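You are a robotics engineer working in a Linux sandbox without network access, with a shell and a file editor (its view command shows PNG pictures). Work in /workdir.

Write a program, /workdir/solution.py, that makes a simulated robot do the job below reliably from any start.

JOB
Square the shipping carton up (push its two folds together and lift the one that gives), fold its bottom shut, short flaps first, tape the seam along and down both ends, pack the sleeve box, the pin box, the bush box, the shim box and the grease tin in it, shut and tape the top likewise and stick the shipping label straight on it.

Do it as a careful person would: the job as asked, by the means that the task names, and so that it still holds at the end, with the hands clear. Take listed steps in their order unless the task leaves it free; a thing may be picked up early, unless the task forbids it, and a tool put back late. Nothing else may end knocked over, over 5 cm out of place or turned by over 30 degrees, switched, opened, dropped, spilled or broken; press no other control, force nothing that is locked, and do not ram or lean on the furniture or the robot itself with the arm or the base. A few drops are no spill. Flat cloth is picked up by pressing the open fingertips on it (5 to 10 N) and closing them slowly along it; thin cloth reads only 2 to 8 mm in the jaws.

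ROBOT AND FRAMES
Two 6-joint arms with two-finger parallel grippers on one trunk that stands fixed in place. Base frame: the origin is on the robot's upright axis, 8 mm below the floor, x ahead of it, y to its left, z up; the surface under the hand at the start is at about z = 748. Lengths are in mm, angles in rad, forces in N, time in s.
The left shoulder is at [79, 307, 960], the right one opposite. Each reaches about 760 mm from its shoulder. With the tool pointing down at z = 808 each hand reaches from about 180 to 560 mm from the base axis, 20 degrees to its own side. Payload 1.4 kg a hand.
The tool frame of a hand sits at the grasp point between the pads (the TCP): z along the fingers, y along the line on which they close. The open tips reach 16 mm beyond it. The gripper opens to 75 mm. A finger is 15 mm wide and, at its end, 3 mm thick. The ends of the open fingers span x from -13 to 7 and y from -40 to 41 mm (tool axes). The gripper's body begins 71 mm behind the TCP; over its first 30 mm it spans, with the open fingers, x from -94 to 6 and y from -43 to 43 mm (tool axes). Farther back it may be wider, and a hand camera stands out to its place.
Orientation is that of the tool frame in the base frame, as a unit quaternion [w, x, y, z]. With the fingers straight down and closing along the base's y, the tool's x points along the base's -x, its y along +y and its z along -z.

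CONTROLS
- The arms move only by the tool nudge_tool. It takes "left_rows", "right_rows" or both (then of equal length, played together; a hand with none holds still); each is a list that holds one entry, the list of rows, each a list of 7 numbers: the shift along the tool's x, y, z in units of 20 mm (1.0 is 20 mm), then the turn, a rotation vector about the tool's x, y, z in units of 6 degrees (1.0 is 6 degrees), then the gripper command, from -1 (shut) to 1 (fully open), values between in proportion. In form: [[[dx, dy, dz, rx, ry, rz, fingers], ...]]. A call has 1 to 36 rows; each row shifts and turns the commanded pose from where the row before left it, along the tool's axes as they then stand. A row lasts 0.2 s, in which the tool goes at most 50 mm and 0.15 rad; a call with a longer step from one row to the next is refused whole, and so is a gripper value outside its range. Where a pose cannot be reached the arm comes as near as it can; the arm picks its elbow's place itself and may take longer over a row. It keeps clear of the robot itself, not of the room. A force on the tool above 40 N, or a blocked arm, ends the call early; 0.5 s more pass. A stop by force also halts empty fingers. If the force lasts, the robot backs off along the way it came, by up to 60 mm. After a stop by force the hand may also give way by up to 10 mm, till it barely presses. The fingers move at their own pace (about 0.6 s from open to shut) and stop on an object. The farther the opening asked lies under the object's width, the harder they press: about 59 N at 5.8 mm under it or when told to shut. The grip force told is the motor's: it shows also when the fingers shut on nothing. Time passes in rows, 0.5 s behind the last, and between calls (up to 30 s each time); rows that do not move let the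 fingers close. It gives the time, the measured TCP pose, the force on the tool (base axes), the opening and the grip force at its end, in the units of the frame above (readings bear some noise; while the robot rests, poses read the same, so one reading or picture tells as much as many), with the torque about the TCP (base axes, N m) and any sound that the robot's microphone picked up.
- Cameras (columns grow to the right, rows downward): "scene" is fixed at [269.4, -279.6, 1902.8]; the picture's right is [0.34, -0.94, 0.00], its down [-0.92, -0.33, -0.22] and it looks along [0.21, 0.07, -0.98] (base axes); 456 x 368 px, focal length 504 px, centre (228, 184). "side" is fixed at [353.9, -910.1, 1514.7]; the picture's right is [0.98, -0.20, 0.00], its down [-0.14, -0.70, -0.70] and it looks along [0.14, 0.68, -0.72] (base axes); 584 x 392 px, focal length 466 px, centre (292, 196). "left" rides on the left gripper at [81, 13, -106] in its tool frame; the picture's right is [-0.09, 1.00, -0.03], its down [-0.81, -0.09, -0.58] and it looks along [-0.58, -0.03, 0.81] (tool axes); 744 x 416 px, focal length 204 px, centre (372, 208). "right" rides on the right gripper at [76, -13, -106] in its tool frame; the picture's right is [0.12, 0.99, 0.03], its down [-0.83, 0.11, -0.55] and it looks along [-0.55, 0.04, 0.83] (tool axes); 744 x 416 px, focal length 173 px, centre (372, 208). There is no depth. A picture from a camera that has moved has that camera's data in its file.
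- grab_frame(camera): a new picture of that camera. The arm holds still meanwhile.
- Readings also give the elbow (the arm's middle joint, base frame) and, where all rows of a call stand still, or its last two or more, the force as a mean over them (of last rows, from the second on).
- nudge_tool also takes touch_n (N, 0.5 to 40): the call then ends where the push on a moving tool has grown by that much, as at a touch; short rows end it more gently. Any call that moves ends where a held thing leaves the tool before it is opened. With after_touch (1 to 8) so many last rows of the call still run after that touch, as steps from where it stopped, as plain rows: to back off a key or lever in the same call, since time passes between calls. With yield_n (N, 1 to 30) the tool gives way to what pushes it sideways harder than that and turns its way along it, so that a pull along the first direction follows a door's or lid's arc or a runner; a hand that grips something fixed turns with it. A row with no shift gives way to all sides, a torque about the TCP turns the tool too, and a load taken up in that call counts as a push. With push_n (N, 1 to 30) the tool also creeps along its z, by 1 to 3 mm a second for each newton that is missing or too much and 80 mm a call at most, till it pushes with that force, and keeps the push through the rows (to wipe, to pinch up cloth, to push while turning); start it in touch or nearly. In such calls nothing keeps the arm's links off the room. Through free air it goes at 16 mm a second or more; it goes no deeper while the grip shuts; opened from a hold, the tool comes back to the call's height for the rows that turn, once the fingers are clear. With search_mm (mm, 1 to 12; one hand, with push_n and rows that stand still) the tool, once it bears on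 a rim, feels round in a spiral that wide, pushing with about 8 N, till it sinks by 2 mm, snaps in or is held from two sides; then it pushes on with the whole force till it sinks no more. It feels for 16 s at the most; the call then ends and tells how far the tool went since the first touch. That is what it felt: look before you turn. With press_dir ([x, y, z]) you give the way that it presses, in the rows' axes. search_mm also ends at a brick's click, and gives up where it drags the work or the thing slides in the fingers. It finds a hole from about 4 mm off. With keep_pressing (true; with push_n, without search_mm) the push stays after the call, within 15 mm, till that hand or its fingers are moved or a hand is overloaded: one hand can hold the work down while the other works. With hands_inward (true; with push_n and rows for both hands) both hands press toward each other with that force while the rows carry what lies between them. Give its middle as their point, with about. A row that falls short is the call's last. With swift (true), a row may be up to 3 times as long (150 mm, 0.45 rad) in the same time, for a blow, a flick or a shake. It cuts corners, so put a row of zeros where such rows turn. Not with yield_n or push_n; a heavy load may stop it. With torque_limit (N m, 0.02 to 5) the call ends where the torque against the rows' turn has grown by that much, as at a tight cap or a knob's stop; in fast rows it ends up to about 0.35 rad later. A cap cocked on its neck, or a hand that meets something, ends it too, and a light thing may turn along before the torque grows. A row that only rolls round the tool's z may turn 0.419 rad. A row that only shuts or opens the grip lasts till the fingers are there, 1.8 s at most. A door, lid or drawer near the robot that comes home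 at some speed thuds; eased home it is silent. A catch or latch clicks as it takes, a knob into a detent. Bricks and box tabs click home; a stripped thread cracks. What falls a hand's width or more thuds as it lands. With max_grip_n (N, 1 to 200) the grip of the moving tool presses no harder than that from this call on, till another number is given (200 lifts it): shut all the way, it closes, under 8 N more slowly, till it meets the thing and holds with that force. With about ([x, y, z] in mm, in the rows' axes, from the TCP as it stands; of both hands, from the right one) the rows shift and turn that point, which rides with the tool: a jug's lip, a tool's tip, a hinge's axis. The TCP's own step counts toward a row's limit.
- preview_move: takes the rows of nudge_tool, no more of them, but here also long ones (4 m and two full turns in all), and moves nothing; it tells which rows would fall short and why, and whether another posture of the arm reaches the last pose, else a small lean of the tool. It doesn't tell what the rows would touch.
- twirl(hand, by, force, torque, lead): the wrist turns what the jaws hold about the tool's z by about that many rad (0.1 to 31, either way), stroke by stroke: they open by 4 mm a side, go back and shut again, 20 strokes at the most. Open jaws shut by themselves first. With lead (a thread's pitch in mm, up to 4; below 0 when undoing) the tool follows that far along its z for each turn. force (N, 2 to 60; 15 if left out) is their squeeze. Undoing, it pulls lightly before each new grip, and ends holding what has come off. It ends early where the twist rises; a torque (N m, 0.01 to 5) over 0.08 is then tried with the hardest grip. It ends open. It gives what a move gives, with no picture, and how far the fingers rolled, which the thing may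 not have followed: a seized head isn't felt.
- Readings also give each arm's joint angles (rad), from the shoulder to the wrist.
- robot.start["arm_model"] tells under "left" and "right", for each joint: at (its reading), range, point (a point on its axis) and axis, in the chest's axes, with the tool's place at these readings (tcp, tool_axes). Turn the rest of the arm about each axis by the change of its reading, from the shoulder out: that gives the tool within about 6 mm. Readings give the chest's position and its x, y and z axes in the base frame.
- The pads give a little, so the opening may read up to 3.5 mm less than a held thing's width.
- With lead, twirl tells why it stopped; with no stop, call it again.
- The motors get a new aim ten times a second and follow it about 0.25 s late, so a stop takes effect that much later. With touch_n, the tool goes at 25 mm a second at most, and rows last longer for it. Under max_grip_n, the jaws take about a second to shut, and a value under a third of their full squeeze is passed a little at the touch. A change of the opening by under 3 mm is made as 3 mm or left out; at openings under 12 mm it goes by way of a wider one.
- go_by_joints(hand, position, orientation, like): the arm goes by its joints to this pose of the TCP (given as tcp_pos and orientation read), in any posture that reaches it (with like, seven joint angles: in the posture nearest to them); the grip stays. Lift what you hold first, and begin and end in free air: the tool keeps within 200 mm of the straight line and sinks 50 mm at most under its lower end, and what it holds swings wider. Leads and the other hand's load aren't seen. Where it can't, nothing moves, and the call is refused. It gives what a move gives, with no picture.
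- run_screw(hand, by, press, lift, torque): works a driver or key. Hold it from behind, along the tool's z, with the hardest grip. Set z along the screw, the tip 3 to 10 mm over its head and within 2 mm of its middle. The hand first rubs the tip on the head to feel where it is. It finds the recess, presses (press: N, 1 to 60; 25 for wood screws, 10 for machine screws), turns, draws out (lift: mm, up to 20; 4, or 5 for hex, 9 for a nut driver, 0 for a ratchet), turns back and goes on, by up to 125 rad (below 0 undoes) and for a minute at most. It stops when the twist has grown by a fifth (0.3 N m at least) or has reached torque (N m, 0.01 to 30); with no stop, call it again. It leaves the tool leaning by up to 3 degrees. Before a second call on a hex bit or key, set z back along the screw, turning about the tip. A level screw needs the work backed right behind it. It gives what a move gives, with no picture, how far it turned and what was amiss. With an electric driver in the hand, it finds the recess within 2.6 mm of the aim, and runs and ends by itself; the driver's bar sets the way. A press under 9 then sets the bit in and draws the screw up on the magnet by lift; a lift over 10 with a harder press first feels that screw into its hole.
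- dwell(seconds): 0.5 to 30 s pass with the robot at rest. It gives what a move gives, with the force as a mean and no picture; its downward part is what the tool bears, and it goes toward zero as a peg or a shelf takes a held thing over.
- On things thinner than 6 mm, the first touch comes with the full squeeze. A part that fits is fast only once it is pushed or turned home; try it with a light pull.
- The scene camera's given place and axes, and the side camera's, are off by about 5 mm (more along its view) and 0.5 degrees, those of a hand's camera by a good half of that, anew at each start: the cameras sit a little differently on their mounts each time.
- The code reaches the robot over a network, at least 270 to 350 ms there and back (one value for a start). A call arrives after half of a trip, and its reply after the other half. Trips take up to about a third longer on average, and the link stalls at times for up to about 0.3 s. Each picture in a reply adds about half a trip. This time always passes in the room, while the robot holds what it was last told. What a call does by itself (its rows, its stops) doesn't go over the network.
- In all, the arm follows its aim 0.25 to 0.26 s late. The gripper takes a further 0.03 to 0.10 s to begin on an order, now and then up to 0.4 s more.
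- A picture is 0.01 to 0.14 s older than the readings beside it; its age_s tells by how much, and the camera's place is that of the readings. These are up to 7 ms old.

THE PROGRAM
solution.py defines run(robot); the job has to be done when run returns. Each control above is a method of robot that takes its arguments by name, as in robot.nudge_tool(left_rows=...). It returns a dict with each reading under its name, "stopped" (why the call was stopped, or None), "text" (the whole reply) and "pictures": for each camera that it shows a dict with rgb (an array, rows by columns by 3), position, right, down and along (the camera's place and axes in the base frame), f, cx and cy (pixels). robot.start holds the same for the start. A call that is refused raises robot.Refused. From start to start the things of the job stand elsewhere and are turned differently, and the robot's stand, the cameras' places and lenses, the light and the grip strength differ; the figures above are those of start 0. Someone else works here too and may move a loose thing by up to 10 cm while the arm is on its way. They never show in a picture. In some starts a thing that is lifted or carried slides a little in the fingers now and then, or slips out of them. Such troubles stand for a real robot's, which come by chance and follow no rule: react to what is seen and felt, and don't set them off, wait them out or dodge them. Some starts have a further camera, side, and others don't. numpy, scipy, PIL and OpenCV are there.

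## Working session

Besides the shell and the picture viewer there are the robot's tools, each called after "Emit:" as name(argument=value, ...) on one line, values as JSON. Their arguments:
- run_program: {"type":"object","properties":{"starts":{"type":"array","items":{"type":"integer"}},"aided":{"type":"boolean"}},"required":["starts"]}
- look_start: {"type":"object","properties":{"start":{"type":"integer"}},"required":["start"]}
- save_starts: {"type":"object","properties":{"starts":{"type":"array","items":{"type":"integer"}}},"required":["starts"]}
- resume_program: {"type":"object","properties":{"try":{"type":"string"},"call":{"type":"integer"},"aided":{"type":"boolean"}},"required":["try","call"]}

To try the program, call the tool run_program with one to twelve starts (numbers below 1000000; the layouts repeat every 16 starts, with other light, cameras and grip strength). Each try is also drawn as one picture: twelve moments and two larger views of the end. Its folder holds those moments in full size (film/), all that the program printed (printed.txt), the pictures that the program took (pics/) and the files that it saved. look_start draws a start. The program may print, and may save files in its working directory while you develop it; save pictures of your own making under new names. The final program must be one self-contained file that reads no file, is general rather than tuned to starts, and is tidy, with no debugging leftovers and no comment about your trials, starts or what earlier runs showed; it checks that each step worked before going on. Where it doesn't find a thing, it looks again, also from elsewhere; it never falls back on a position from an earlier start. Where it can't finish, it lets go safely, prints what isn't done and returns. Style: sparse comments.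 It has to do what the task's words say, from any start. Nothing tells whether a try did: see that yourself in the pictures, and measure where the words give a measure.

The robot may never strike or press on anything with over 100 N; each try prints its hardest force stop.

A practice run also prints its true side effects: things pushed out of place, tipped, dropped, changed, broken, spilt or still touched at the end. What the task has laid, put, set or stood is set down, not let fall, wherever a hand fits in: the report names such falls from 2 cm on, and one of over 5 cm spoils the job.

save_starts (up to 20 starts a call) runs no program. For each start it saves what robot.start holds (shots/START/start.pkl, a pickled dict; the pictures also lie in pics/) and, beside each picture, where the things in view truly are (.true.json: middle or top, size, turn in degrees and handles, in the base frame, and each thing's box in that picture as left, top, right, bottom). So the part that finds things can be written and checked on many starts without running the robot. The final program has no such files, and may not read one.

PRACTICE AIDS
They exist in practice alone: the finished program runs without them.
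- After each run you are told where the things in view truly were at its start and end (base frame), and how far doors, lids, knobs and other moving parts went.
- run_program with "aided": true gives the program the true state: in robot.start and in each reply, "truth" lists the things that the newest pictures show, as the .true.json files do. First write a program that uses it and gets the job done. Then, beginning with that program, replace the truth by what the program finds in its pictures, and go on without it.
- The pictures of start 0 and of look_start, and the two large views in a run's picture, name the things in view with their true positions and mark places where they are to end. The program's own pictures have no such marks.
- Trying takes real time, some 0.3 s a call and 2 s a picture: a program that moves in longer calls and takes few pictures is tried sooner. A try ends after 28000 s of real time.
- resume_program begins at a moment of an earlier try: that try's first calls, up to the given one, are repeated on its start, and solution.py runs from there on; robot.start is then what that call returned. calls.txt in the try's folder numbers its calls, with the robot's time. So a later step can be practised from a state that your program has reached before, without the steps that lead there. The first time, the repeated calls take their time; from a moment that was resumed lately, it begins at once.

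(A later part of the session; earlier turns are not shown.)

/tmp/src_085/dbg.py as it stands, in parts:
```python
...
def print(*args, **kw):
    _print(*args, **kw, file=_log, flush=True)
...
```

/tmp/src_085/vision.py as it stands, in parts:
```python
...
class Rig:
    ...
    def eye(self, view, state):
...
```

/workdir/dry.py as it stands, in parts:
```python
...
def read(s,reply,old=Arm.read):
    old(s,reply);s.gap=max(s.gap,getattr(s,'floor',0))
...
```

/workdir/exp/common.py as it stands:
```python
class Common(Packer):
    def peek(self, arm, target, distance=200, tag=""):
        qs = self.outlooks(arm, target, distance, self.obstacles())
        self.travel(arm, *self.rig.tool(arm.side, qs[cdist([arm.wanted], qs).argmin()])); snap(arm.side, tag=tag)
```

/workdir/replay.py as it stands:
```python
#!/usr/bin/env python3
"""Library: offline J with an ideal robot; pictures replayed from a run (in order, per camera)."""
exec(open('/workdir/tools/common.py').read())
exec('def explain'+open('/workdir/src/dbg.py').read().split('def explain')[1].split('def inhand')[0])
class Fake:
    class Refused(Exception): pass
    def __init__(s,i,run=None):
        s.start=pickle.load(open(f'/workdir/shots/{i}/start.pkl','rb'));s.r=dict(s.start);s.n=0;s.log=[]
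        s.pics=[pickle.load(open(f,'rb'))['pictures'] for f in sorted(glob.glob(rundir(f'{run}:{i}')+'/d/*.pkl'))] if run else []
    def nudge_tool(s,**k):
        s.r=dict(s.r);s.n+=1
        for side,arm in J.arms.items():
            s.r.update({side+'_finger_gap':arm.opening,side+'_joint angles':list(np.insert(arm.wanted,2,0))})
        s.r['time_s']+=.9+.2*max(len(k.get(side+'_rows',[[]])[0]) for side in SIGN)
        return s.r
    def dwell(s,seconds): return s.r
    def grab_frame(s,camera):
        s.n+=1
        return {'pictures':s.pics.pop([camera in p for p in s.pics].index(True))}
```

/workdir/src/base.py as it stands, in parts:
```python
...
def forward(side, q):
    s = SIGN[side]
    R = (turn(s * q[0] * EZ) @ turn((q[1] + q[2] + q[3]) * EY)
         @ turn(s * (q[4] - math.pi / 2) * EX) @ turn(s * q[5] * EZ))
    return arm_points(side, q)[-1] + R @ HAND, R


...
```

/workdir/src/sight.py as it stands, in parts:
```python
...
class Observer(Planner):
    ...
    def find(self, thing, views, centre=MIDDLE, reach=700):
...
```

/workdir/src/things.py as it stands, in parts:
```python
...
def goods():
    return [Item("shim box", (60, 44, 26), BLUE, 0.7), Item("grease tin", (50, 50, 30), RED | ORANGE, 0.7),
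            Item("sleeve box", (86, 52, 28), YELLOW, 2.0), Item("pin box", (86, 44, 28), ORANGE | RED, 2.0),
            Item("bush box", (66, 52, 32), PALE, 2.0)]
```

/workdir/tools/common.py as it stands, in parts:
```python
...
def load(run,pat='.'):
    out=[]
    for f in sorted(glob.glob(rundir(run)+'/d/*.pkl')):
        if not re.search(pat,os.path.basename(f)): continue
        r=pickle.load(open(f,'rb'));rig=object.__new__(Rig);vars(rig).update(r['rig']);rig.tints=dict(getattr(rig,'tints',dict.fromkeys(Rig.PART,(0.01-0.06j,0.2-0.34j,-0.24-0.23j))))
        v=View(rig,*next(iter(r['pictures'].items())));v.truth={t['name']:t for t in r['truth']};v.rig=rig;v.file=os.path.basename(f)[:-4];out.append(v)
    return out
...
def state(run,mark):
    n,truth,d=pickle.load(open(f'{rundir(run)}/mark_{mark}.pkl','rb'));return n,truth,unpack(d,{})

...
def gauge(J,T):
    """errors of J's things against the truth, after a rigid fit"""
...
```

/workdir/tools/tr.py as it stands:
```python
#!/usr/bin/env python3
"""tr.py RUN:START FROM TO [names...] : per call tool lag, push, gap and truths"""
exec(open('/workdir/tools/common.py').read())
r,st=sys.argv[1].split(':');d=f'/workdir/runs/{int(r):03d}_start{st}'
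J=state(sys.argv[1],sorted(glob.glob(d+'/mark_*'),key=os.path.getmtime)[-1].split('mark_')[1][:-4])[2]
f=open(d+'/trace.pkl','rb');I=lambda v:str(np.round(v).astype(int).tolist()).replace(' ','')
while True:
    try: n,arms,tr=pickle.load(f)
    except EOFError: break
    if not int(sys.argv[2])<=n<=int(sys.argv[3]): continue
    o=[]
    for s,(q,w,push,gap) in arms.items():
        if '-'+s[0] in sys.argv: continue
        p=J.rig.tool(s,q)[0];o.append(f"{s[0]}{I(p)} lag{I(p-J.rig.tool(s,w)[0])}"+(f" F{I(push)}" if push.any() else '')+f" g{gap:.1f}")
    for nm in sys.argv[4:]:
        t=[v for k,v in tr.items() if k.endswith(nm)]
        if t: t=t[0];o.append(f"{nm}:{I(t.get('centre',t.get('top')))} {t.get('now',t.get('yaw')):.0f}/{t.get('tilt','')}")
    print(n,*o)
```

Emit:
run_program(starts=[35,36,37], aided=true)

```text
start 35: the program ran to its end; ended at 723 s after 327 calls; force stops 1, the hardest at 209 N; side effects: none; picture: runs/089_start35/film.png
truly, at the start (base frame, mm): shipping carton middle [473.0, -289.0, 747.0], turned -96.0 degrees; sleeve box middle [374.0, -108.0, 758.0], turned 51.0 degrees; shipping carton inside top [432.0, -285.0, 824.0], turned -96.0 degrees; pin box middle [400.0, 45.0, 758.0], turned 171.0 degrees; bush box middle [559.0, 116.0, 760.0], turned -34.0 degrees; shim box middle [371.0, 155.0, 757.0], turned -122.0 degrees; grease tin middle [493.0, 13.0, 760.0], turned -44.0 degrees; shipping label middle [621.0, -55.0, 820.0], turned -68.0 degrees; shipping carton left bottom flap middle [395.0, -246.0, 753.0], turned to 0.0 degrees (shut 90.0, open 0.0); shipping carton front bottom flap middle [388.0, -280.0, 747.0], turned to 0.0 degrees (shut 90.0, open 0.0); shipping carton left wall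 middle [477.0, -254.0, 753.0], turned to 2.0 degrees (shut 90.0, open 0.0); shipping carton back bottom flap middle [373.0, -429.0, 756.0], turned to 0.0 degrees (shut 90.0, open 0.0); shipping carton back wall middle [459.0, -438.0, 756.0], turned to 178.0 degrees (shut 90.0, open 0.0); shipping carton right bottom flap middle [373.0, -465.0, 750.0], turned to -0.0 degrees (shut 90.0, open 0.0); shipping carton left top flap middle [559.0, -262.0, 753.0], turned to 0.0 degrees (shut 90.0, open 0.0); shipping carton front top flap middle [559.0, -297.0, 747.0], turned to 0.0 degrees (shut 90.0, open 0.0)
truly, at the end (base frame, mm): shipping carton middle [425.0, -341.0, 869.0], turned -44.0 degrees; sleeve box middle [403.0, 244.0, 758.0], turned 61.0 degrees; shipping carton inside top [478.0, -285.0, 911.0], turned -44.0 degrees; pin box middle [384.0, 333.0, 758.0], turned 179.0 degrees; bush box middle [561.0, 119.0, 760.0], turned -39.0 degrees; shim box middle [371.0, 155.0, 757.0], turned -122.0 degrees; grease tin middle [485.0, 208.0, 760.0], turned -20.0 degrees; shipping label middle [621.0, -55.0, 820.0], turned -68.0 degrees; shipping carton front bottom flap middle [451.0, -313.0, 917.0], turned to 90.2 degrees (shut 90.0, open 0.0); shipping carton left bottom flap middle [426.0, -238.0, 912.0], turned to 91.8 degrees (shut 90.0, open 0.0); shipping carton left wall middle [400.0, -210.0, 869.0], turned to 87.4 degrees (shut 90.0, open 0.0); shipping carton back bottom flap middle [509.0, -262.0, 917.0], turned to 90.3 degrees (shut 90.0, open 0.0); shipping carton right bottom flap middle [535.0, -337.0, 913.0], turned to 90.3 degrees (shut 90.0, open 0.0); shipping carton back wall middle [536.0, -234.0, 869.0], turned to 92.6 degrees (shut 90.0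, open 0.0); shipping carton left top flap middle [400.0, -211.0, 787.0], turned to 1.3 degrees (shut 90.0, open 0.0); shipping carton right wall middle [561.0, -365.0, 869.0], turned to 87.4 degrees (shut 90.0, open 0.0)
truly, parts that move: shipping carton left bottom flap turns from 90 (shut) to 0 (open) degrees: 0 at the start, 0 to 152.9 on the way, 91.8 at the end; shipping carton front bottom flap turns from 90 (shut) to 0 (open) degrees: 0 at the start, 0 to 90.3 on the way, 90.2 at the end; shipping carton left wall turns from 90 (shut) to 0 (open) degrees: 2 at the start, 2 to 92.4 on the way, 87.4 at the end; shipping carton back bottom flap turns from 90 (shut) to 0 (open) degrees: 0 at the start, -0.9 to 90.3 on the way, 90.3 at the end; shipping carton back wall turns from 90 (shut) to 0 (open) degrees: 178 at the start, 45 to 178 on the way, 92.6 at the end; shipping carton right bottom flap turns from 90 (shut) to 0 (open) degrees: -0 at the start, -0 to 151 on the way, 90.3 at the end; shipping carton left top flap turns from 90 (shut) to 0 (open) degrees: 0 at the start, 0 to 1.3 on the way, 1.3 at the end; shipping carton front top flap turns from 90 (shut) to 0 (open) degrees: 0 at the start, 0 to 1.9 on the way, 0.4 at the end

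start 36: the program ran to its end; ended at 162 s after 76 calls; force stops 0; side effects: none; picture: runs/089_start36/film.png
truly, at the start (base frame, mm): shipping carton middle [514.0, -278.0, 736.0], turned -103.0 degrees; sleeve box middle [499.0, -81.0, 749.0], turned -20.0 degrees; shipping carton inside top [473.0, -268.0, 812.0], turned -103.0 degrees; pin box middle [578.0, 187.0, 749.0], turned 3.0 degrees; bush box middle [423.0, 118.0, 751.0], turned -154.0 degrees; shim box middle [528.0, 56.0, 748.0], turned 34.0 degrees; grease tin middle [566.0, -31.0, 749.0], turned 101.0 degrees; shipping label middle [689.0, 29.0, 809.0], turned -90.0 degrees; shipping carton left bottom flap middle [442.0, -225.0, 742.0], turned to 0.0 degrees (shut 90.0, open 0.0); shipping carton front bottom flap middle [430.0, -258.0, 736.0], turned to 0.0 degrees (shut 90.0, open 0.0); shipping carton back bottom flap middle [396.0, -404.0, 745.0], turned to 0.0 degrees (shut 90.0, open 0.0); shipping carton left wall middle [523.0, -244.0, 742.0], turned to 2.0 degrees (shut 90.0, open 0.0); shipping carton right bottom flap middle [391.0, -439.0, 738.0], turned to -0.0 degrees (shut 90.0, open 0.0); shipping carton back wall middle [480.0, -424.0, 745.0], turned to 178.0 degrees (shut 90.0, open 0.0); shipping carton left top flap middle [603.0, -263.0, 742.0], turned to 0.0 degrees (shut 90.0, open 0.0); shipping carton right wall middle [472.0, -458.0, 738.0], turned to 2.0 degrees (shut 90.0, open 0.0)
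truly, at the end (base frame, mm): shipping carton middle [514.0, -278.0, 736.0], turned -103.0 degrees; sleeve box middle [499.0, -81.0, 749.0], turned -20.0 degrees; shipping carton inside top [473.0, -268.0, 812.0], turned -103.0 degrees; pin box middle [503.0, 204.0, 749.0], turned 16.0 degrees; bush box middle [423.0, 118.0, 751.0], turned -154.0 degrees; shim box middle [612.0, 93.0, 748.0], turned 36.0 degrees; grease tin middle [566.0, -31.0, 749.0], turned 101.0 degrees; shipping label middle [689.0, 29.0, 809.0], turned -90.0 degrees; shipping carton back bottom flap middle [396.0, -404.0, 745.0], turned to 0.0 degrees (shut 90.0, open 0.0); shipping carton right bottom flap middle [391.0, -439.0, 738.0], turned to -0.0 degrees (shut 90.0, open 0.0); label feeder middle [715.0, 29.0, 771.0], turned -90.0 degrees; shipping carton back wall middle [480.0, -424.0, 745.0], turned to 178.0 degrees (shut 90.0, open 0.0); shipping carton right wall middle [472.0, -458.0, 738.0], turned to 2.0 degrees (shut 90.0, open 0.0); shipping carton front bottom flap middle [430.0, -258.0, 736.0], turned to 0.0 degrees (shut 90.0, open 0.0); shipping carton left bottom flap middle [442.0, -225.0, 742.0], turned to 0.0 degrees (shut 90.0, open 0.0); shipping carton right top flap middle [552.0, -477.0, 738.0], turned to -0.0 degrees (shut 90.0, open 0.0)
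truly, parts that move: shipping carton left bottom flap turns from 90 (shut) to 0 (open) degrees: 0 at the start, 0 to 0 on the way, 0 at the end; shipping carton front bottom flap turns from 90 (shut) to 0 (open) degrees: 0 at the start, 0 to 0 on the way, 0 at the end; shipping carton back bottom flap turns from 90 (shut) to 0 (open) degrees: 0 at the start, 0 to 0 on the way, 0 at the end; shipping carton left wall turns from 90 (shut) to 0 (open) degrees: 2 at the start, 2 to 2 on the way, 2 at the end; shipping carton right bottom flap turns from 90 (shut) to 0 (open) degrees: -0 at the start, -0 to -0 on the way, -0 at the end; shipping carton back wall turns from 90 (shut) to 0 (open) degrees: 178 at the start, 178 to 178 on the way, 178 at the end; shipping carton left top flap turns from 90 (shut) to 0 (open) degrees: 0 at the start, 0 to 0 on the way, 0 at the end; shipping carton right wall turns from 90 (shut) to 0 (open) degrees: 2 at the start, 2 to 2 on the way, 2 at the end

start 37: the program ran to its end; ended at 1753 s after 778 calls; force stops 0; side effects: none; picture: runs/089_start37/film.png
truly, at the start (base frame, mm): shipping carton middle [347.0, -76.0, 751.0], turned -85.0 degrees; sleeve box middle [289.0, 115.0, 764.0], turned -4.0 degrees; shipping carton inside top [305.0, -80.0, 828.0], turned -85.0 degrees; pin box middle [309.0, 198.0, 764.0], turned 24.0 degrees; bush box middle [371.0, 390.0, 766.0], turned 45.0 degrees; shim box middle [406.0, 299.0, 762.0], turned -170.0 degrees; grease tin middle [262.0, 263.0, 764.0], turned -141.0 degrees; shipping label middle [432.0, 133.0, 824.0], turned -79.0 degrees; shipping carton left bottom flap middle [262.0, -48.0, 757.0], turned to 0.0 degrees (shut 90.0, open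 0.0); shipping carton front bottom flap middle [261.0, -84.0, 751.0], turned to 0.0 degrees (shut 90.0, open 0.0); shipping carton left wall middle [344.0, -41.0, 757.0], turned to 2.0 degrees (shut 90.0, open 0.0); shipping carton left top flap middle [426.0, -35.0, 757.0], turned to 0.0 degrees (shut 90.0, open 0.0); label feeder middle [457.0, 138.0, 787.0], turned -79.0 degrees; shipping carton front top flap middle [433.0, -69.0, 751.0], turned to 0.0 degrees (shut 90.0, open 0.0); shipping carton back bottom flap middle [274.0, -233.0, 760.0], turned to 0.0 degrees (shut 90.0, open 0.0); shipping carton back wall middle [360.0, -226.0, 760.0], turned to 178.0 degrees (shut 90.0, open 0.0)
truly, at the end (base frame, mm): shipping carton middle [505.0, -164.0, 799.0], turned -52.0 degrees; sleeve box middle [414.0, -174.0, 771.0], turned 129.0 degrees; shipping carton inside top [445.0, -212.0, 757.0], turned -52.0 degrees; pin box middle [473.0, -241.0, 771.0], turned -51.0 degrees; bush box middle [403.0, -157.0, 802.0], turned -52.0 degrees; shim box middle [484.0, -255.0, 798.0], turned 129.0 degrees; grease tin middle [442.0, -209.0, 800.0], turned -9.0 degrees; shipping label middle [477.0, -181.0, 850.0], turned -139.0 degrees; shipping carton back top flap middle [415.0, -236.0, 847.0], turned to 90.0 degrees (shut 90.0, open 0.0); shipping carton back wall middle [385.0, -259.0, 799.0], turned to 90.2 degrees (shut 90.0, open 0.0); shipping carton right top flap middle [491.0, -270.0, 843.0], turned to 89.9 degrees (shut 90.0, open 0.0); shipping carton left top flap middle [400.0, -154.0, 843.0], turned to 89.9 degrees (shut 90.0, open 0.0); shipping carton right wall middle [514.0, -300.0, 799.0], turned to 89.8 degrees (shut 90.0, open 0.0); shipping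 carton back bottom flap middle [415.0, -236.0, 751.0], turned to 90.0 degrees (shut 90.0, open 0.0); shipping carton front top flap middle [475.0, -188.0, 847.0], turned to 90.3 degrees (shut 90.0, open 0.0); shipping carton right bottom flap middle [491.0, -270.0, 755.0], turned to 89.7 degrees (shut 90.0, open 0.0)
truly, parts that move: shipping carton left bottom flap turns from 90 (shut) to 0 (open) degrees: 0 at the start, 0 to 152.8 on the way, 89.7 at the end; shipping carton front bottom flap turns from 90 (shut) to 0 (open) degrees: 0 at the start, -0.1 to 90.4 on the way, 90 at the end; shipping carton left wall turns from 90 (shut) to 0 (open) degrees: 2 at the start, 2 to 91.7 on the way, 89.8 at the end; shipping carton left top flap turns from 90 (shut) to 0 (open) degrees: 0 at the start, -1.4 to 108.2 on the way, 89.9 at the end; shipping carton front top flap turns from 90 (shut) to 0 (open) degrees: 0 at the start, -0.2 to 90.3 on the way, 90.3 at the end; shipping carton back bottom flap turns from 90 (shut) to 0 (open) degrees: 0 at the start, -1.1 to 90.4 on the way, 90 at the end; shipping carton back wall turns from 90 (shut) to 0 (open) degrees: 178 at the start, 45 to 178 on the way, 90.2 at the end; shipping carton right bottom flap turns from 90 (shut) to 0 (open) degrees: -0 at the start, -1.3 to 151.2 on the way, 89.7 at the end
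```

```bash
cd /workdir; ./ls_ 89; ./lg 89 35 | tail -32 | cut -c1-200; ./lg 89 36 | tail -22 | cut -c1-220
```

```text
#### 089_start35 prepare@52 lay_out@106 square@167 stand_up@182 shut@226 STOP 265 stopped in row 1 (right hand): the force on the tool passed its limit at 209 N (the readings are from after th STOP 302 stopped in row 12 (left hand): the arm was blocked (hand on something outside); the commanded pose is now the  MISSED the roller has left the carton FAIL seal_bottom ['seal_bottom:2070', 'repeat:1255', 'seal:2060', 'turn_for_tape:2052', 'shift:1653', 'clasp:1688', 'arrange:1289', 'adopt:746'] NoRoom('there is no room to move the carton') fail@327............(snap) 
#### 089_start36 prepare@51 MISSED the shim box has moved FAIL lay_out ['lay_out:2043', 'clear:1321', 'set_aside:1325', 'repeat:1255', 'carry:1421', 'repeat:1255', 'carry:1422'] NoRoom('there is no room to move the shim box') fail@76 
#### 089_start37 prepare@51 site [-17.2 -37.3   1.9] 0.58 lay_out@51 site [96.4  0.7  0. ] 0.61 square@158 stand_up@172 shut@213 seal_bottom@299...............(snap) site [  6.4 -49.7  -0.9] 0.7 turn_over@348 pack@573 shut2@623 cannot tape gunright -2.25 seal_top@730.................(snap) stick_label@776 finish@778 
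  put [ -3.  -12.2  29.4]
STOP 265 stopped in row 1 (right hand): the force on the tool passed its limit at 209 N (the readings are from after th
take the tape gun [180.] 1.0 
  hover 0.67 [ 5.9 -3.3  0. ]
  down [-4.2  1.3 -5.3]
  took -0.2 [-0.5  0.8 -5.3] [-25.6  11.7  23.4] tilt 1
tape the seam [ 64.3  20.   60.2  50.   41.9 -28.8  68.  -27.4] 0.95 
  seat [-0.1 -0.6  1.4] 0.73
  on [-118.5  -55.8   -1.1]  in [465, -266, 911, -46] tilt 90 []
  (-126, -10) [-118.1   -9.3   -1.6]  in [464, -265, 912, -46] tilt 90 ['heard: rip']
  over [-76.5  18.2   2.2]  in [465, -266, 911, -46] tilt 90 ['heard: rip']
  top [-79.2  11.2   0.8]  in [465, -266, 911, -46] tilt 90 ['heard: rip']
  (-80, 12) [-79.2  11.2   0.8]  in [465, -266, 911, -46] tilt 90 []
  (-45, 12) [-53.   10.7  -1.1]  in [465, -266, 911, -46] tilt 90 ['heard: rip']
  (0, 12) [ 3.6 10.7 -0.1]  in [465, -266, 911, -46] tilt 90 ['heard: rip, rip']
  (50, 12) [51.   9.9 -3.8]  in [465, -266, 911, -46] tilt 90 ['heard: rip, rip, rip']
  (88, 12) [86.4 10.3 -2.7]  in [465, -266, 911, -46] tilt 90 ['heard: rip, rip']
STOP 302 stopped in row 12 (left hand): the arm was blocked (hand on something outside); the commanded pose is now the 
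  105 [106.3  11.    1.3]  in [464, -266, 911, -46] tilt 90 ['heard: rip']
  112 [123.8  -4.3   1.2]  in [464, -267, 911, -46] tilt 90 []
  119 [132.1  -7.    2.7]  in [464, -267, 911, -46] tilt 90 []
  126 [136.5  -5.1   2.2]  in [464, -267, 911, -46] tilt 90 []
  off [138.1 -14.3   1.3]  in [464, -267, 911, -46] tilt 90 []
  (126, -12) [ 95.6   4.7 -20.6]  in [478, -285, 911, -44] tilt 90 []
MISSED the roller has left the carton
move the tape gun [31.  0.  0.  0.  0.  0.] 0.92 
  seat [-1.   1.6  1.3] 0.42
  put [ 1.  -1.7  1.7]
watch [ 462.6 -301.4  871.5] [ 12.8 -18.5] 3.0 87.2 [50. 92. 52. 89.] [0.68, 0.65] w=87.4 in [478, -285, 911, -44] tilt 90
move the carton [79.6  0.   5.  63.  25.  21.6  0. ] -0.43 -0.85 3r strain | -0.43 3r J4 | -0.28 2r ball[-24, 5, -15]@[529, -399, 912]
FAIL seal_bottom ['seal_bottom:2070', 'repeat:1255', 'seal:2060', 'turn_for_tape:2052', 'shift:1653', 'clasp:1688', 'arrange:1289', 'adopt:746'] NoRoom('there is no room to move the carton')
== fail call 327 t 722 ............(snap)
  leaflet [ 783.4 -302.4  -90. ] 0.61 0.96 1.000
  label [673.7  27.2 -89.8] 0.22 0.56 1.000
  guesses [[0.4, 0.0], [0.48, 0.0], [0.53, 0.56], [0.54, 0.55], [0.49, 0.01], [0.56, 0.11]]
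  tape gun [ 574.3 -607.3   -6.3] 0.53 0.56 1.000
  shim box [505.1  47.7 123.8] 0.57 0.57 0.826
  grease tin [556.4 -30.5  -2. ] 0.58 0.60 0.934
  sleeve box [487.8 -81.3 159.6] 0.44 0.81 1.055
  pin box [ 568.   186.  -177.9] 0.41 0.68 1.040
  bush box [405.  131.  115.1] 0.58 0.55 1.256
== prepare call 51 t 106 
move the shim box [ 26.4 106.8   0.  -34.8 143.7 128.7] 0.9 
  hover 0.0 [0. 0. 0.]
MISSED the shim box has moved
  shim box [608.4 101.5  61.6] 0.45 0.27 0.826
move the pin box [ 16.7  83.2   0.  -77.1  19.   13.1] 0.91 
  hover 0.86 [-1.7  3.4  0. ]
  down [-1.2  1.  -2.6]
  took 0.9 [-3.3  0.9 -6.9] [-11.6   0.9   7. ] tilt 1
  seat [-0.1 -0.5 -0.6] 0.82
  put [ 0.9 -0.1  0.9]
FAIL lay_out ['lay_out:2043', 'clear:1321', 'set_aside:1325', 'repeat:1255', 'carry:1421', 'repeat:1255', 'carry:1422'] NoRoom('there is no room to move the shim box')
== fail call 76 t 162 
```

```bash
cd /workdir && ./lg 89 35 | sed -n '/== shut/,/STOP 265/p' | cut -c1-200; ./lg 89 35 | sed -n '1,/== prepare/p' | cut -c1-160; tools/tr.py 89:35 246 272 gun -l; grep -E '^(26[0-6]|302) ' runs/089_start35/text.txt | cut -c1-420
```

```text
== shut call 226 t 502 
move the carton [75.   0.  26.1 58.2 37.   0.   0. ] 0.64 
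w=88.7 in [468, -267, 916, -47] tilt 90 [-1.6 -2.4  7.6] [-3.8  2.2 -3. ]
watch [ 449.9 -283.   871.5] [-2.1 -1.1] 1.1 88.8 [50. 92. 52. 89.] [0.75, 0.73, 0.73] w=88.9 in [466, -265, 911, -47] tilt 90
move the tape gun [  34.2 -132.7   -0.   -48.1    3.8 -125.7  180. ] 0.9 
  hover 0.44 [3.3 1.7 0. ]
  down [-4.5  3.3 -2. ]
  took -0.2 [ 3.8 -0.9  2. ] [24.9 10.7 24.1] tilt 1
  seat [-0.6 -0.8  2. ] 0.44
  put [ -3.  -12.2  29.4]
STOP 265 stopped in row 1 (right hand): the force on the tool passed its limit at 209 N (the readings are from after th
#### 089_start35
  table [ 623.5 -362.6   -6. ] 0.46 0.68 1.000
  leaflet [ 744.5 -337.6  -89.9] 0.47 0.84 1.000
flat [ 456.9 -303.3  -97.8] 0.93 747.0
stayed 0.93 [-0.2  0.2 -0.2]
  table [ 617.5 -364.9   -5.5] 0.25 0.63 1.000
  leaflet [ 740.7 -333.4  -89.7] 0.56 0.92 1.000
  label [608.4 -76.9 -69.8] 0.34 0.69 1.000
  guesses [[0.47, 0.18], [0.47, 0.0], [0.52, 0.52], [0.52, 0.51], [0.48, 0.01], [0.47, 0.06]]
  tape gun [ 452.7 -687.1   -0.2] 0.52 0.52 1.000
  shim box [371.3 144.5  55.5] 0.77 0.78 0.938
  grease tin [486.8  -1.6  -0.1] 0.62 0.87 1.009
  sleeve box [ 363.8 -118.4   48.5] 0.67 0.90 0.927
  pin box [393.5  33.5 168.8] 0.57 0.78 0.888
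  bush box [568.5  93.5  52.9] 0.60 0.64 0.806
== prepare call 52 t 103 
246 r[403,-701,792] lag[-4,3,-3] g59.7 gun:[482,-673,774] 3/0
247 r[407,-707,797] lag[0,-2,2] g59.7 gun:[482,-673,774] 3/0
248 r[408,-708,796] lag[1,-3,1] g59.7 gun:[482,-673,774] 3/0
249 r[404,-702,792] lag[-2,2,-3] g59.7 gun:[482,-673,774] 3/0
250 r[405,-702,792] lag[-2,2,-3] g59.7 gun:[482,-673,774] 3/0
251 r[402,-701,769] lag[-4,3,-2] g59.7 gun:[482,-673,774] 3/0
252 r[402,-699,765] lag[-5,6,-6] g59.7 gun:[482,-673,774] 3/0
253 r[407,-704,770] lag[0,1,-1] g59.7 gun:[482,-673,774] 3/0
254 r[407,-705,770] lag[0,0,-1] g21.8 gun:[482,-672,774] 3/0
255 r[410,-705,798] lag[4,-1,2] g21.8 gun:[484,-674,799] 3/1
256 r[420,-637,812] lag[0,-4,1] g21.8 gun:[433,-670,815] -125/1
258 r[418,-645,805] lag[-1,-13,24] g21.4 gun:[437,-673,774] -126/0
259 r[418,-645,803] lag[-2,-13,22] g21.4 gun:[437,-673,774] -126/0
260 r[419,-644,802] lag[-1,-12,21] g21.4 gun:[437,-673,774] -125/0
261 r[418,-644,801] lag[-2,-12,20] g21.4 gun:[437,-673,774] -125/0
262 r[418,-644,801] lag[-2,-12,20] g21.4 gun:[437,-673,774] -125/0
263 r[417,-645,800] lag[-2,-12,31] g21.4 gun:[437,-673,774] -125/0
264 r[417,-645,798] lag[-3,-12,29] g21.4 gun:[437,-673,774] -125/0
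265 r[411,-630,764] lag[-8,2,-5] g51.5 gun:[437,-673,774] -125/0
266 r[412,-630,765] lag[-8,2,-4] g51.5 gun:[437,-673,774] -125/0
267 r[412,-630,765] lag[1,0,1] g51.5 gun:[437,-673,774] -125/0
268 r[416,-630,807] lag[-4,3,-4] g60.5 gun:[437,-673,774] -125/0
269 r[418,-631,817] lag[-1,1,-4] g60.5 gun:[437,-673,774] -125/0
271 r[425,-633,792] lag[0,3,-3] g60.5 gun:[437,-673,774] -125/0
272 r[429,-637,796] lag[3,-1,1] g60.5 gun:[437,-673,774] -125/0
260 time_s: 577.9 | right joints allow a turn about the tool's z of: [0.349, -3.665] LAG [[-4, -7, -33, 10, 0, 2], [9, 91, 15, -38, -46, -1]]
261 time_s: 579.1 | right joints allow a turn about the tool's z of: [0.349, -3.665] LAG [[-4, -7, -33, 10, 0, 2], [9, 90, 17, -37, -48, -1]]
262 time_s: 580.4 | right joints allow a turn about the tool's z of: [0.349, -3.665] LAG [[-4, -7, -33, 10, 0, 2], [8, 90, 20, -36, -50, -1]]
263 time_s: 581.8 | right joints allow a turn about the tool's z of: [0.349, -3.665] LAG [[-4, -7, -33, 10, 0, 2], [6, 101, 27, -62, -56, -1]]
264 time_s: 583.0 | right joints allow a turn about the tool's z of: [0.349, -3.665] LAG [[-4, -7, -33, 10, 0, 2], [6, 127, 39, -36, -118, -4]]
265 time_s: 584.1 | right joints allow a turn about the tool's z of: [0.349, -3.665] | stops so far: 1, the hardest at 209 N | stopped in row 1 (right hand): the force on the tool passed its limit at 209 N (the readings are from after the stop); the commanded pose is now the measured one LAG [[-6, -9, -33, 10, -3, 4], [2, 73, 11, -16, -79, -12]]
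266 time_s: 585.1 | stops so far: 1, the hardest at 209 N LAG [[0, 0, 0, 0, 0, 0], [2, 75, 11, -16, -77, -12]]
302 time_s: 676.3 | left joints allow a turn about the tool's z of: [2.269, -1.745] | stops so far: 2, the hardest at 209 N | stopped in row 12 (left hand): the arm was blocked (hand on something outside); the commanded pose is now the measured one LAG [[5, 216, 101, 424, 129, -55], [15, 14, 21, -4, -16, 44]]
```

View /workdir/runs/089_start35/film.png

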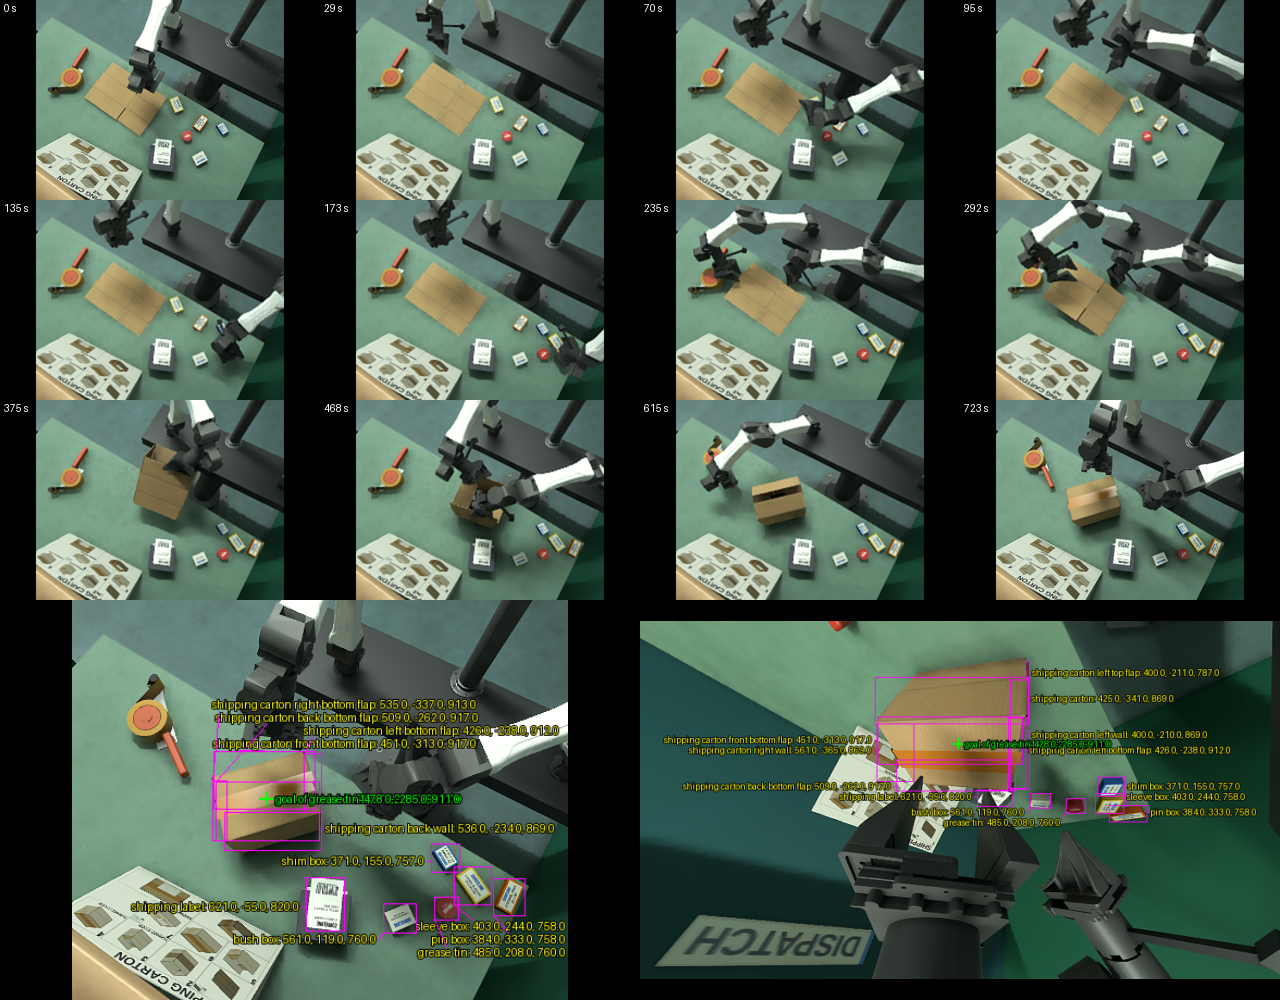

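```bash
cd /workdir && cat > /tmp/lag.py <<'E'
exec(open('/workdir/tools/common.py').read())
import ast
out=[]
for d in sorted(glob.glob('/workdir/runs/0[678]*')):
    if not os.path.exists(d+'/text.txt'): continue
    best=[]
    tr={}
    if os.path.exists(d+'/trace.pkl'):
        f=open(d+'/trace.pkl','rb')
        while True:
            try: n,arms,_=pickle.load(f);tr[n]=arms
            except EOFError: break
    for l in open(d+'/text.txt'):
        if ' LAG ' not in l: continue
        lag=np.array(ast.literal_eval(l.split(' LAG ')[1]))
        if lag.shape!=(2,6): continue
        n=int(l.split()[0]);k=np.abs(lag).max(1).argmax();s=['left','right'][k]
        dist=None
        if n in tr: q=tr[n][s][0];dist=round(np.linalg.norm(forward(s,q)[0]-forward(s,q+lag[k]/1000)[0]))
        if 'blocked' in l or ('stopped' not in l and 'out of reach' not in l): best.append((np.abs(lag).max(),n,s[0],lag[k].tolist(),dist,'BLOCKED' if 'blocked' in l else ''))
    if best:
        for b in [max(best)]+[b for b in best if b[-1]]:
            if b[0]>280: print(os.path.basename(d),*b)
E
python3 /tmp/lag.py; tools/tr.py 89:35 300 310 -r; grep -h -o "blocked[^;]*" runs/*/text.txt | sort | uniq -c
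```

```text
062_start6 312 198 l [0, 124, 88, 312, -29, -15] None 
063_start6 285 206 l [1, 138, 95, 285, 11, -11] None 
065_start6 290 217 l [5, 178, 103, 290, 225, -61] None 
080_start22 826 661 r [70, 158, 62, 288, -85, 826] None 
084_start24 330 265 l [7, 192, 90, 330, 160, -59] 201 
085_start29 293 281 r [-6, 84, 13, -293, 40, -146] 76 
085_start40 575 248 r [-31, 450, -31, 6, -252, 575] 188 
086_start32 793 308 l [133, -144, -628, 793, 568, -63] 157 
086_start34 327 210 l [4, 177, 102, 327, 175, -65] 199 
088_start33 381 436 l [4, 181, 109, 381, 127, -44] 215 
089_start35 424 302 l [5, 216, 101, 424, 129, -55] 244 BLOCKED
089_start35 424 302 l [5, 216, 101, 424, 129, -55] 244 BLOCKED
089_start37 317 689 l [3, 188, 98, 317, 176, -58] 208 
300 l[469,-186,957] lag[1,3,-1] g0.0
301 l[469,-186,957] lag[1,3,-1] g0.0
302 l[449,-204,930] lag[0,1,-3] F[0,0,-22] g0.0
303 l[448,-205,932] lag[0,-1,3] g0.0
304 l[448,-205,932] lag[0,-1,3] g0.0
305 l[448,-205,932] lag[0,-1,3] g0.0
306 l[449,-205,932] lag[0,-1,3] g0.0
307 l[449,-205,932] lag[0,-1,3] g0.0
308 l[449,-205,932] lag[0,-1,3] g0.0
309 l[449,-205,932] lag[0,-1,3] g0.0
310 l[449,-205,932] lag[0,-1,3] g0.0
      1 blocked (forearm on something outside)
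      2 blocked (hand on something outside)
```

```bash
cd /workdir && grep -H "blocked" runs/*/text.txt | cut -c1-60,150-400; ./lg 89 36 | head -12 | cut -c1-150; ./lg 89 37 | sed -n '1,/== prepare/p' | cut -c1-160; cat tools/refind.py
```

```text
runs/022_start7/text.txt:63 time_s: 142.8 | left joints allol's z of: [2.443, -1.745] | stops so far: 1 | stopped in row 5 (left hand): the arm was blocked (hand on something outside); the commanded pose is now the measured one LAG [[144, -13, -90, -484, -385, 140], [150, 19, 96, 370, -475, 146]]
runs/073_start6/text.txt:322 time_s: 777.6 | right joints al up to 11 N | stops so far: 1 | stopped in row 1 (right hand): the arm was blocked (forearm on something outside); the commanded pose is now the measured one LAG [[-9, -14, 7, 6, -10, -10], [-10, 42, 17, -8, 20, -11]]
runs/089_start35/text.txt:302 time_s: 676.3 | left joints al | stopped in row 12 (left hand): the arm was blocked (hand on something outside); the commanded pose is now the measured one LAG [[5, 216, 101, 424, 129, -55], [15, 14, 21, -4, -16, 44]]
#### 089_start36
  table [ 705.8 -281.3   -0.3] 0.35 0.54 1.000
  leaflet [ 782.5 -304.8  -90.1] 0.57 0.92 1.000
flat [ 504.1 -279.4 -103.5] 0.91 740.2
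stayed 0.89 [-0.6 -0.4  0.3]
  table [ 705.4 -281.3   -0. ] 0.24 0.53 1.000
  leaflet [ 783.4 -302.4  -90. ] 0.61 0.96 1.000
  label [673.7  27.2 -89.8] 0.22 0.56 1.000
  guesses [[0.4, 0.0], [0.48, 0.0], [0.53, 0.56], [0.54, 0.55], [0.49, 0.01], [0.56, 0.11]]
  tape gun [ 574.3 -607.3   -6.3] 0.53 0.56 1.000
  shim box [505.1  47.7 123.8] 0.57 0.57 0.826
  grease tin [556.4 -30.5  -2. ] 0.58 0.60 0.934
#### 089_start37
  table [ 590.  -115.2    6.9] 0.46 0.66 1.000
  leaflet [686.9 -52.  -84.6] 0.58 0.92 1.000
flat [346.6 -78.9 -85.1] 0.95 748.1
stayed 0.95 [-0.3 -0.   0. ]
  table [ 588.7 -116.2    7. ] 0.25 0.58 1.000
  leaflet [687.2 -51.2 -84.6] 0.61 0.95 1.000
  label [429.2 129.3 -78.9] 0.31 0.77 1.000
  guesses [[0.41, 0.0], [0.48, 0.03], [0.57, 0.54], [0.42, 0.0], [0.56, 0.29], [0.51, 0.29]]
  tape gun [ 538.7 -472.5  -29.9] 0.57 0.54 1.000
  shim box [ 405.2  298.2 -170. ] 0.55 0.75 1.025
  grease tin [260.9 260.6   1.1] 0.59 0.90 1.026
  sleeve box [288.3 112.5 176.5] 0.53 0.88 1.028
  pin box [308.  195.8  23.7] 0.42 0.65 1.022
  bush box [370.5 387.9  45.4] 0.58 0.86 1.024
== prepare call 51 t 108 
exec(open('/workdir/replay.py').read())
for a in sys.argv[1:]:
    r,st=a.split(':');J=Packer(Fake(int(st),r));out=[]
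    note=lambda *a: out.append(' '.join(map(str,a[1:2]+a[3:])) if a[0]==' ' else str(a[1])) if a[0][0]==' ' else 0
    t=time.time();J.survey();T={}
    for v in load(a)[:26]: T.update(v.truth)
    print(a,f'{time.time()-t:.0f}s',' | '.join(out[2:]));gauge(J,T)
```

```bash
cd /workdir && cat replay.py | head -50; sed -n 40,80p tools/common.py; cat tools/stubs.py; python3 tools/refind.py 89:35 89:36 2>&1 | cut -c1-260
```

```text
#!/usr/bin/env python3
"""Library: offline J with an ideal robot; pictures replayed from a run (in order, per camera)."""
exec(open('/workdir/tools/common.py').read())
exec('def explain'+open('/workdir/src/dbg.py').read().split('def explain')[1].split('def inhand')[0])
class Fake:
    class Refused(Exception): pass
    def __init__(s,i,run=None):
        s.start=pickle.load(open(f'/workdir/shots/{i}/start.pkl','rb'));s.r=dict(s.start);s.n=0;s.log=[]
        s.pics=[pickle.load(open(f,'rb'))['pictures'] for f in sorted(glob.glob(rundir(f'{run}:{i}')+'/d/*.pkl'))] if run else []
    def nudge_tool(s,**k):
        s.r=dict(s.r);s.n+=1
        for side,arm in J.arms.items():
            s.r.update({side+'_finger_gap':arm.opening,side+'_joint angles':list(np.insert(arm.wanted,2,0))})
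        s.r['time_s']+=.9+.2*max(len(k.get(side+'_rows',[[]])[0]) for side in SIGN)
        return s.r
    def dwell(s,seconds): return s.r
    def grab_frame(s,camera):
        s.n+=1
        return {'pictures':s.pics.pop([camera in p for p in s.pics].index(True))}
    cv2.imwrite(out,np.vstack([np.hstack(ims[i:i+cols]) for i in range(0,len(ims),cols)]))
def ortho(v,o,R,x0,x1,y0,y1,sc,grid=20):
    X,Y=np.meshgrid(np.arange(x0,x1,1/sc),np.arange(y1,y0,-1/sc))
    im=v.sample(v.project(o+X[...,None]*R[:,0]+Y[...,None]*R[:,1])).astype(np.uint8)
    for x in range(-400,400,grid):
        for y in range(-400,400,grid): cv2.circle(im,(int((x-x0)*sc),int((y1-y)*sc)),2 if x%100==0 and y%100==0 else 1,(255,255,255) if x%100==0 or y==0 else (0,0,255),-1)
    return im
def unpack(o, memo):
    if isinstance(o, dict) and "__cls__" in o:
        if id(o) not in memo:
            memo[id(o)] = x = object.__new__(globals().get(o["__cls__"],Bot))
            vars(x).update({k: unpack(v, memo) for k, v in o.items() if k != "__cls__"})
        return memo[id(o)]
    if isinstance(o, dict): return {k: unpack(v, memo) for k, v in o.items()}
    if isinstance(o, (list, tuple)): return type(o)(unpack(v, memo) for v in o)
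    return o
def state(run,mark):
    n,truth,d=pickle.load(open(f'{rundir(run)}/mark_{mark}.pkl','rb'));return n,truth,unpack(d,{})

def paint(v):
    im=np.zeros(v.rgb.shape)
    for bit,c in ((ROOM,(0,70,70)),(DARK,(60,0,60)),(TABLE,(0,150,0)),(BROWN,(130,80,30)),(PALE,(255,255,255)),(YELLOW,(255,255,0)),(ORANGE,(255,130,0)),(RED,(255,0,0)),(BLUE,(0,0,255))): im[v.colours&bit>0]=c
    im[v.colours&(ORANGE|RED)==ORANGE|RED]=(255,0,255);im[v.colours&(ORANGE|YELLOW)==ORANGE|YELLOW]=(0,255,255)
    return im
def true_flat(T):
    t = T["shipping carton inside"];u = turn(t["yaw"] * DEG * EZ) @ EX
    return vec(*t["top"]) + 42 * np.cross(EZ, u) - 78.7 * EZ, t["yaw"]
def gauge(J,T):
    """errors of J's things against the truth, after a rigid fit"""
    names={'label':'shipping label','tape gun':'red tape gun'}
    P=[(t,T[names.get(t.name,t.name)]) for t in J.standing if t is not J.carton and names.get(t.name,t.name) in T]
    a=np.array([complex(*(t.p+97*t.R[:,1]*(t.name=='leaflet'))[:2]) for t,_ in P]+[complex(*J.carton.origin()[:2])]);b=np.array([complex(*u['centre'][:2]) for _,u in P]+[complex(*true_flat(T)[0][:2])])
    w=np.abs(a-b)<40;r=((a-a[w].mean()).conj()*(b-b[w].mean()))[w].sum();r/=abs(r)
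    e=(a-a[w].mean())*r+b[w].mean()-b
    return ' '.join(f"{t.name[:3]} {abs(x):.0f}/{0 if 'tin' in t.name else wrap(turn_of(t.R)[2]/DEG+np.angle(r,deg=True)-u['yaw'],360 if 'gun' in t.name else 180):.0f}"+(f"/{t.size[0]-u['size'][0]:.1f}" if hasattr(t,'size') else '') for (t,u),x in zip(P,e))+f' car {abs(e[-1]):.0f}'
Traceback (most recent call last):
  File "/workdir/tools/refind.py", line 3, in <module>
    r,st=a.split(':');J=Packer(Fake(int(st),r));out=[]
                               ~~~~^^^^^^^^^^^
  File "<string>", line 8, in __init__
FileNotFoundError: [Errno 2] No such file or directory: '/workdir/shots/35/start.pkl'
```

```bash
cd /workdir && cat > tools/refind.py <<'E'
#!/usr/bin/env python3
"""refind.py [RUN:START..] : redo the finding of things on the calibration pictures"""
exec(open('/workdir/tools/common.py').read())
if os.environ.get('X'): exec(open(os.environ['X']).read())
runs=sys.argv[1:] or list({os.path.basename(os.path.dirname(f)).split('start')[1]:os.path.basename(os.path.dirname(f)).replace('_start',':') for f in sorted(glob.glob('/workdir/runs/*/mark_prepare.pkl')) if int(f.split('/')[3][:3])>=80}.values())
for a in runs:
    _,T,S=state(a,'prepare');J=object.__new__(Packer);vars(J).update(vars(S));out=[]
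    views=load(a)[:26]
    for v in views: v.rig=J.rig;v.p,v.R=J.rig.eye(v,J.rig.state)
    J.items=goods();J.standing=[J.carton,J.bench,J.leaflet,J.label,J.gun]
    note=lambda *a: out.append(a[3]) if a[0]==' ' else 0
    t=time.time()
    for it in J.items: J.find(it,views)
    print(a,f'{time.time()-t:.0f}s',' | '.join(out));print('    ',gauge(J,T) if T else '')
E
chmod +x tools/refind.py; OMP_NUM_THREADS=1 tools/refind.py 2>&1 | cut -c1-200
```

```text
080:22 5s 0.59 0.88 0.995 | 0.58 0.91 1.011 | 0.49 0.84 0.995 | 0.62 0.74 0.993 | 0.60 0.86 1.000
     lab 3/0 tap 1/-1 shi 1/-0/-1.3 gre 2/0/-1.4 sle 1/-0/-1.4 pin 1/-1/-1.6 bus 2/-0/-1.0 car 0
084:24 5s 0.65 0.86 0.974 | 0.57 0.91 1.028 | 0.39 0.78 0.984 | 0.55 0.74 0.977 | 0.61 0.87 0.982
     lab 3/-1 tap 1/-1 shi 1/-0/-0.6 gre 2/0/-0.6 sle 0/0/-0.4 pin 0/0/-1.0 bus 0/-0/-0.2 car 1
085:29 5s 0.65 0.87 0.933 | 0.64 0.91 1.012 | 0.26 0.62 0.948 | 0.52 0.72 0.957 | 0.74 0.90 0.959
     lab 3/0 tap 3/-1 shi 0/-0/-2.0 gre 1/0/-3.4 sle 3/0/-1.5 pin 0/-0/-0.7 bus 1/-0/-0.7 car 1
085:40 5s 0.64 0.90 0.978 | 0.57 0.88 1.031 | 0.44 0.84 0.982 | 0.45 0.78 0.978 | 0.59 0.86 0.983
     lab 3/-0 shi 1/-0/-0.3 gre 2/0/-0.5 sle 0/0/-0.6 pin 0/1/-0.9 bus 1/-0/-0.2 car 1
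086:32 5s 0.55 0.73 0.994 | 0.66 0.90 0.988 | 0.48 0.86 0.991 | 0.56 0.71 0.991 | 0.58 0.82 0.994
     lab 3/-0 tap 4/1 shi 4/-0/-0.4 gre 1/0/-2.6 sle 2/0/-0.8 pin 1/-0/-0.7 bus 3/-0/-0.4 car 2
086:33 5s 0.70 0.67 1.001 | 0.65 0.87 1.002 | 0.42 0.74 1.001 | 0.62 0.80 0.974 | 0.67 0.86 1.010
     lab 3/-1 tap 1/-2 shi 1/0/-0.9 gre 1/0/0.1 sle 0/-0/-0.9 pin 0/1/-3.2 bus 0/-0/-0.4 car 0
086:34 5s 0.62 0.82 0.955 | 0.58 0.87 1.018 | 0.61 0.87 0.976 | 0.60 0.82 0.975 | 0.65 0.83 0.975
     lab 4/0 tap 2/-1 shi 2/0/-1.7 gre 2/0/-0.1 sle 0/0/-0.1 pin 0/-0/-0.1 bus 2/-0/-0.6 car 1
089:35 5s 0.77 0.78 0.938 | 0.62 0.87 1.009 | 0.67 0.90 0.927 | 0.57 0.78 0.888 | 0.60 0.64 0.806
     lab 5/1 shi 2/0/0.3 gre 2/0/-2.5 sle 0/0/-0.3 pin 4/1/-3.6 bus 9/90/-8.8 car 3
089:36 5s 0.57 0.57 0.826 | 0.58 0.60 0.934 | 0.44 0.81 1.055 | 0.41 0.68 1.040 | 0.58 0.55 1.256
     lab 3/-0 tap 3/-2 shi 12/89/-14.4 gre 4/0/-0.3 sle 2/-1/-1.2 pin 5/-1/-2.6 bus 15/89/12.9 car 2
089:37 5s 0.55 0.75 1.025 | 0.59 0.90 1.026 | 0.53 0.88 1.028 | 0.42 0.65 1.022 | 0.58 0.86 1.024
     lab 3/-0 tap 4/-0 shi 2/-0/-0.5 gre 1/0/-1.7 sle 1/0/-0.6 pin 1/-1/-1.1 bus 1/0/-0.4 car 1
```

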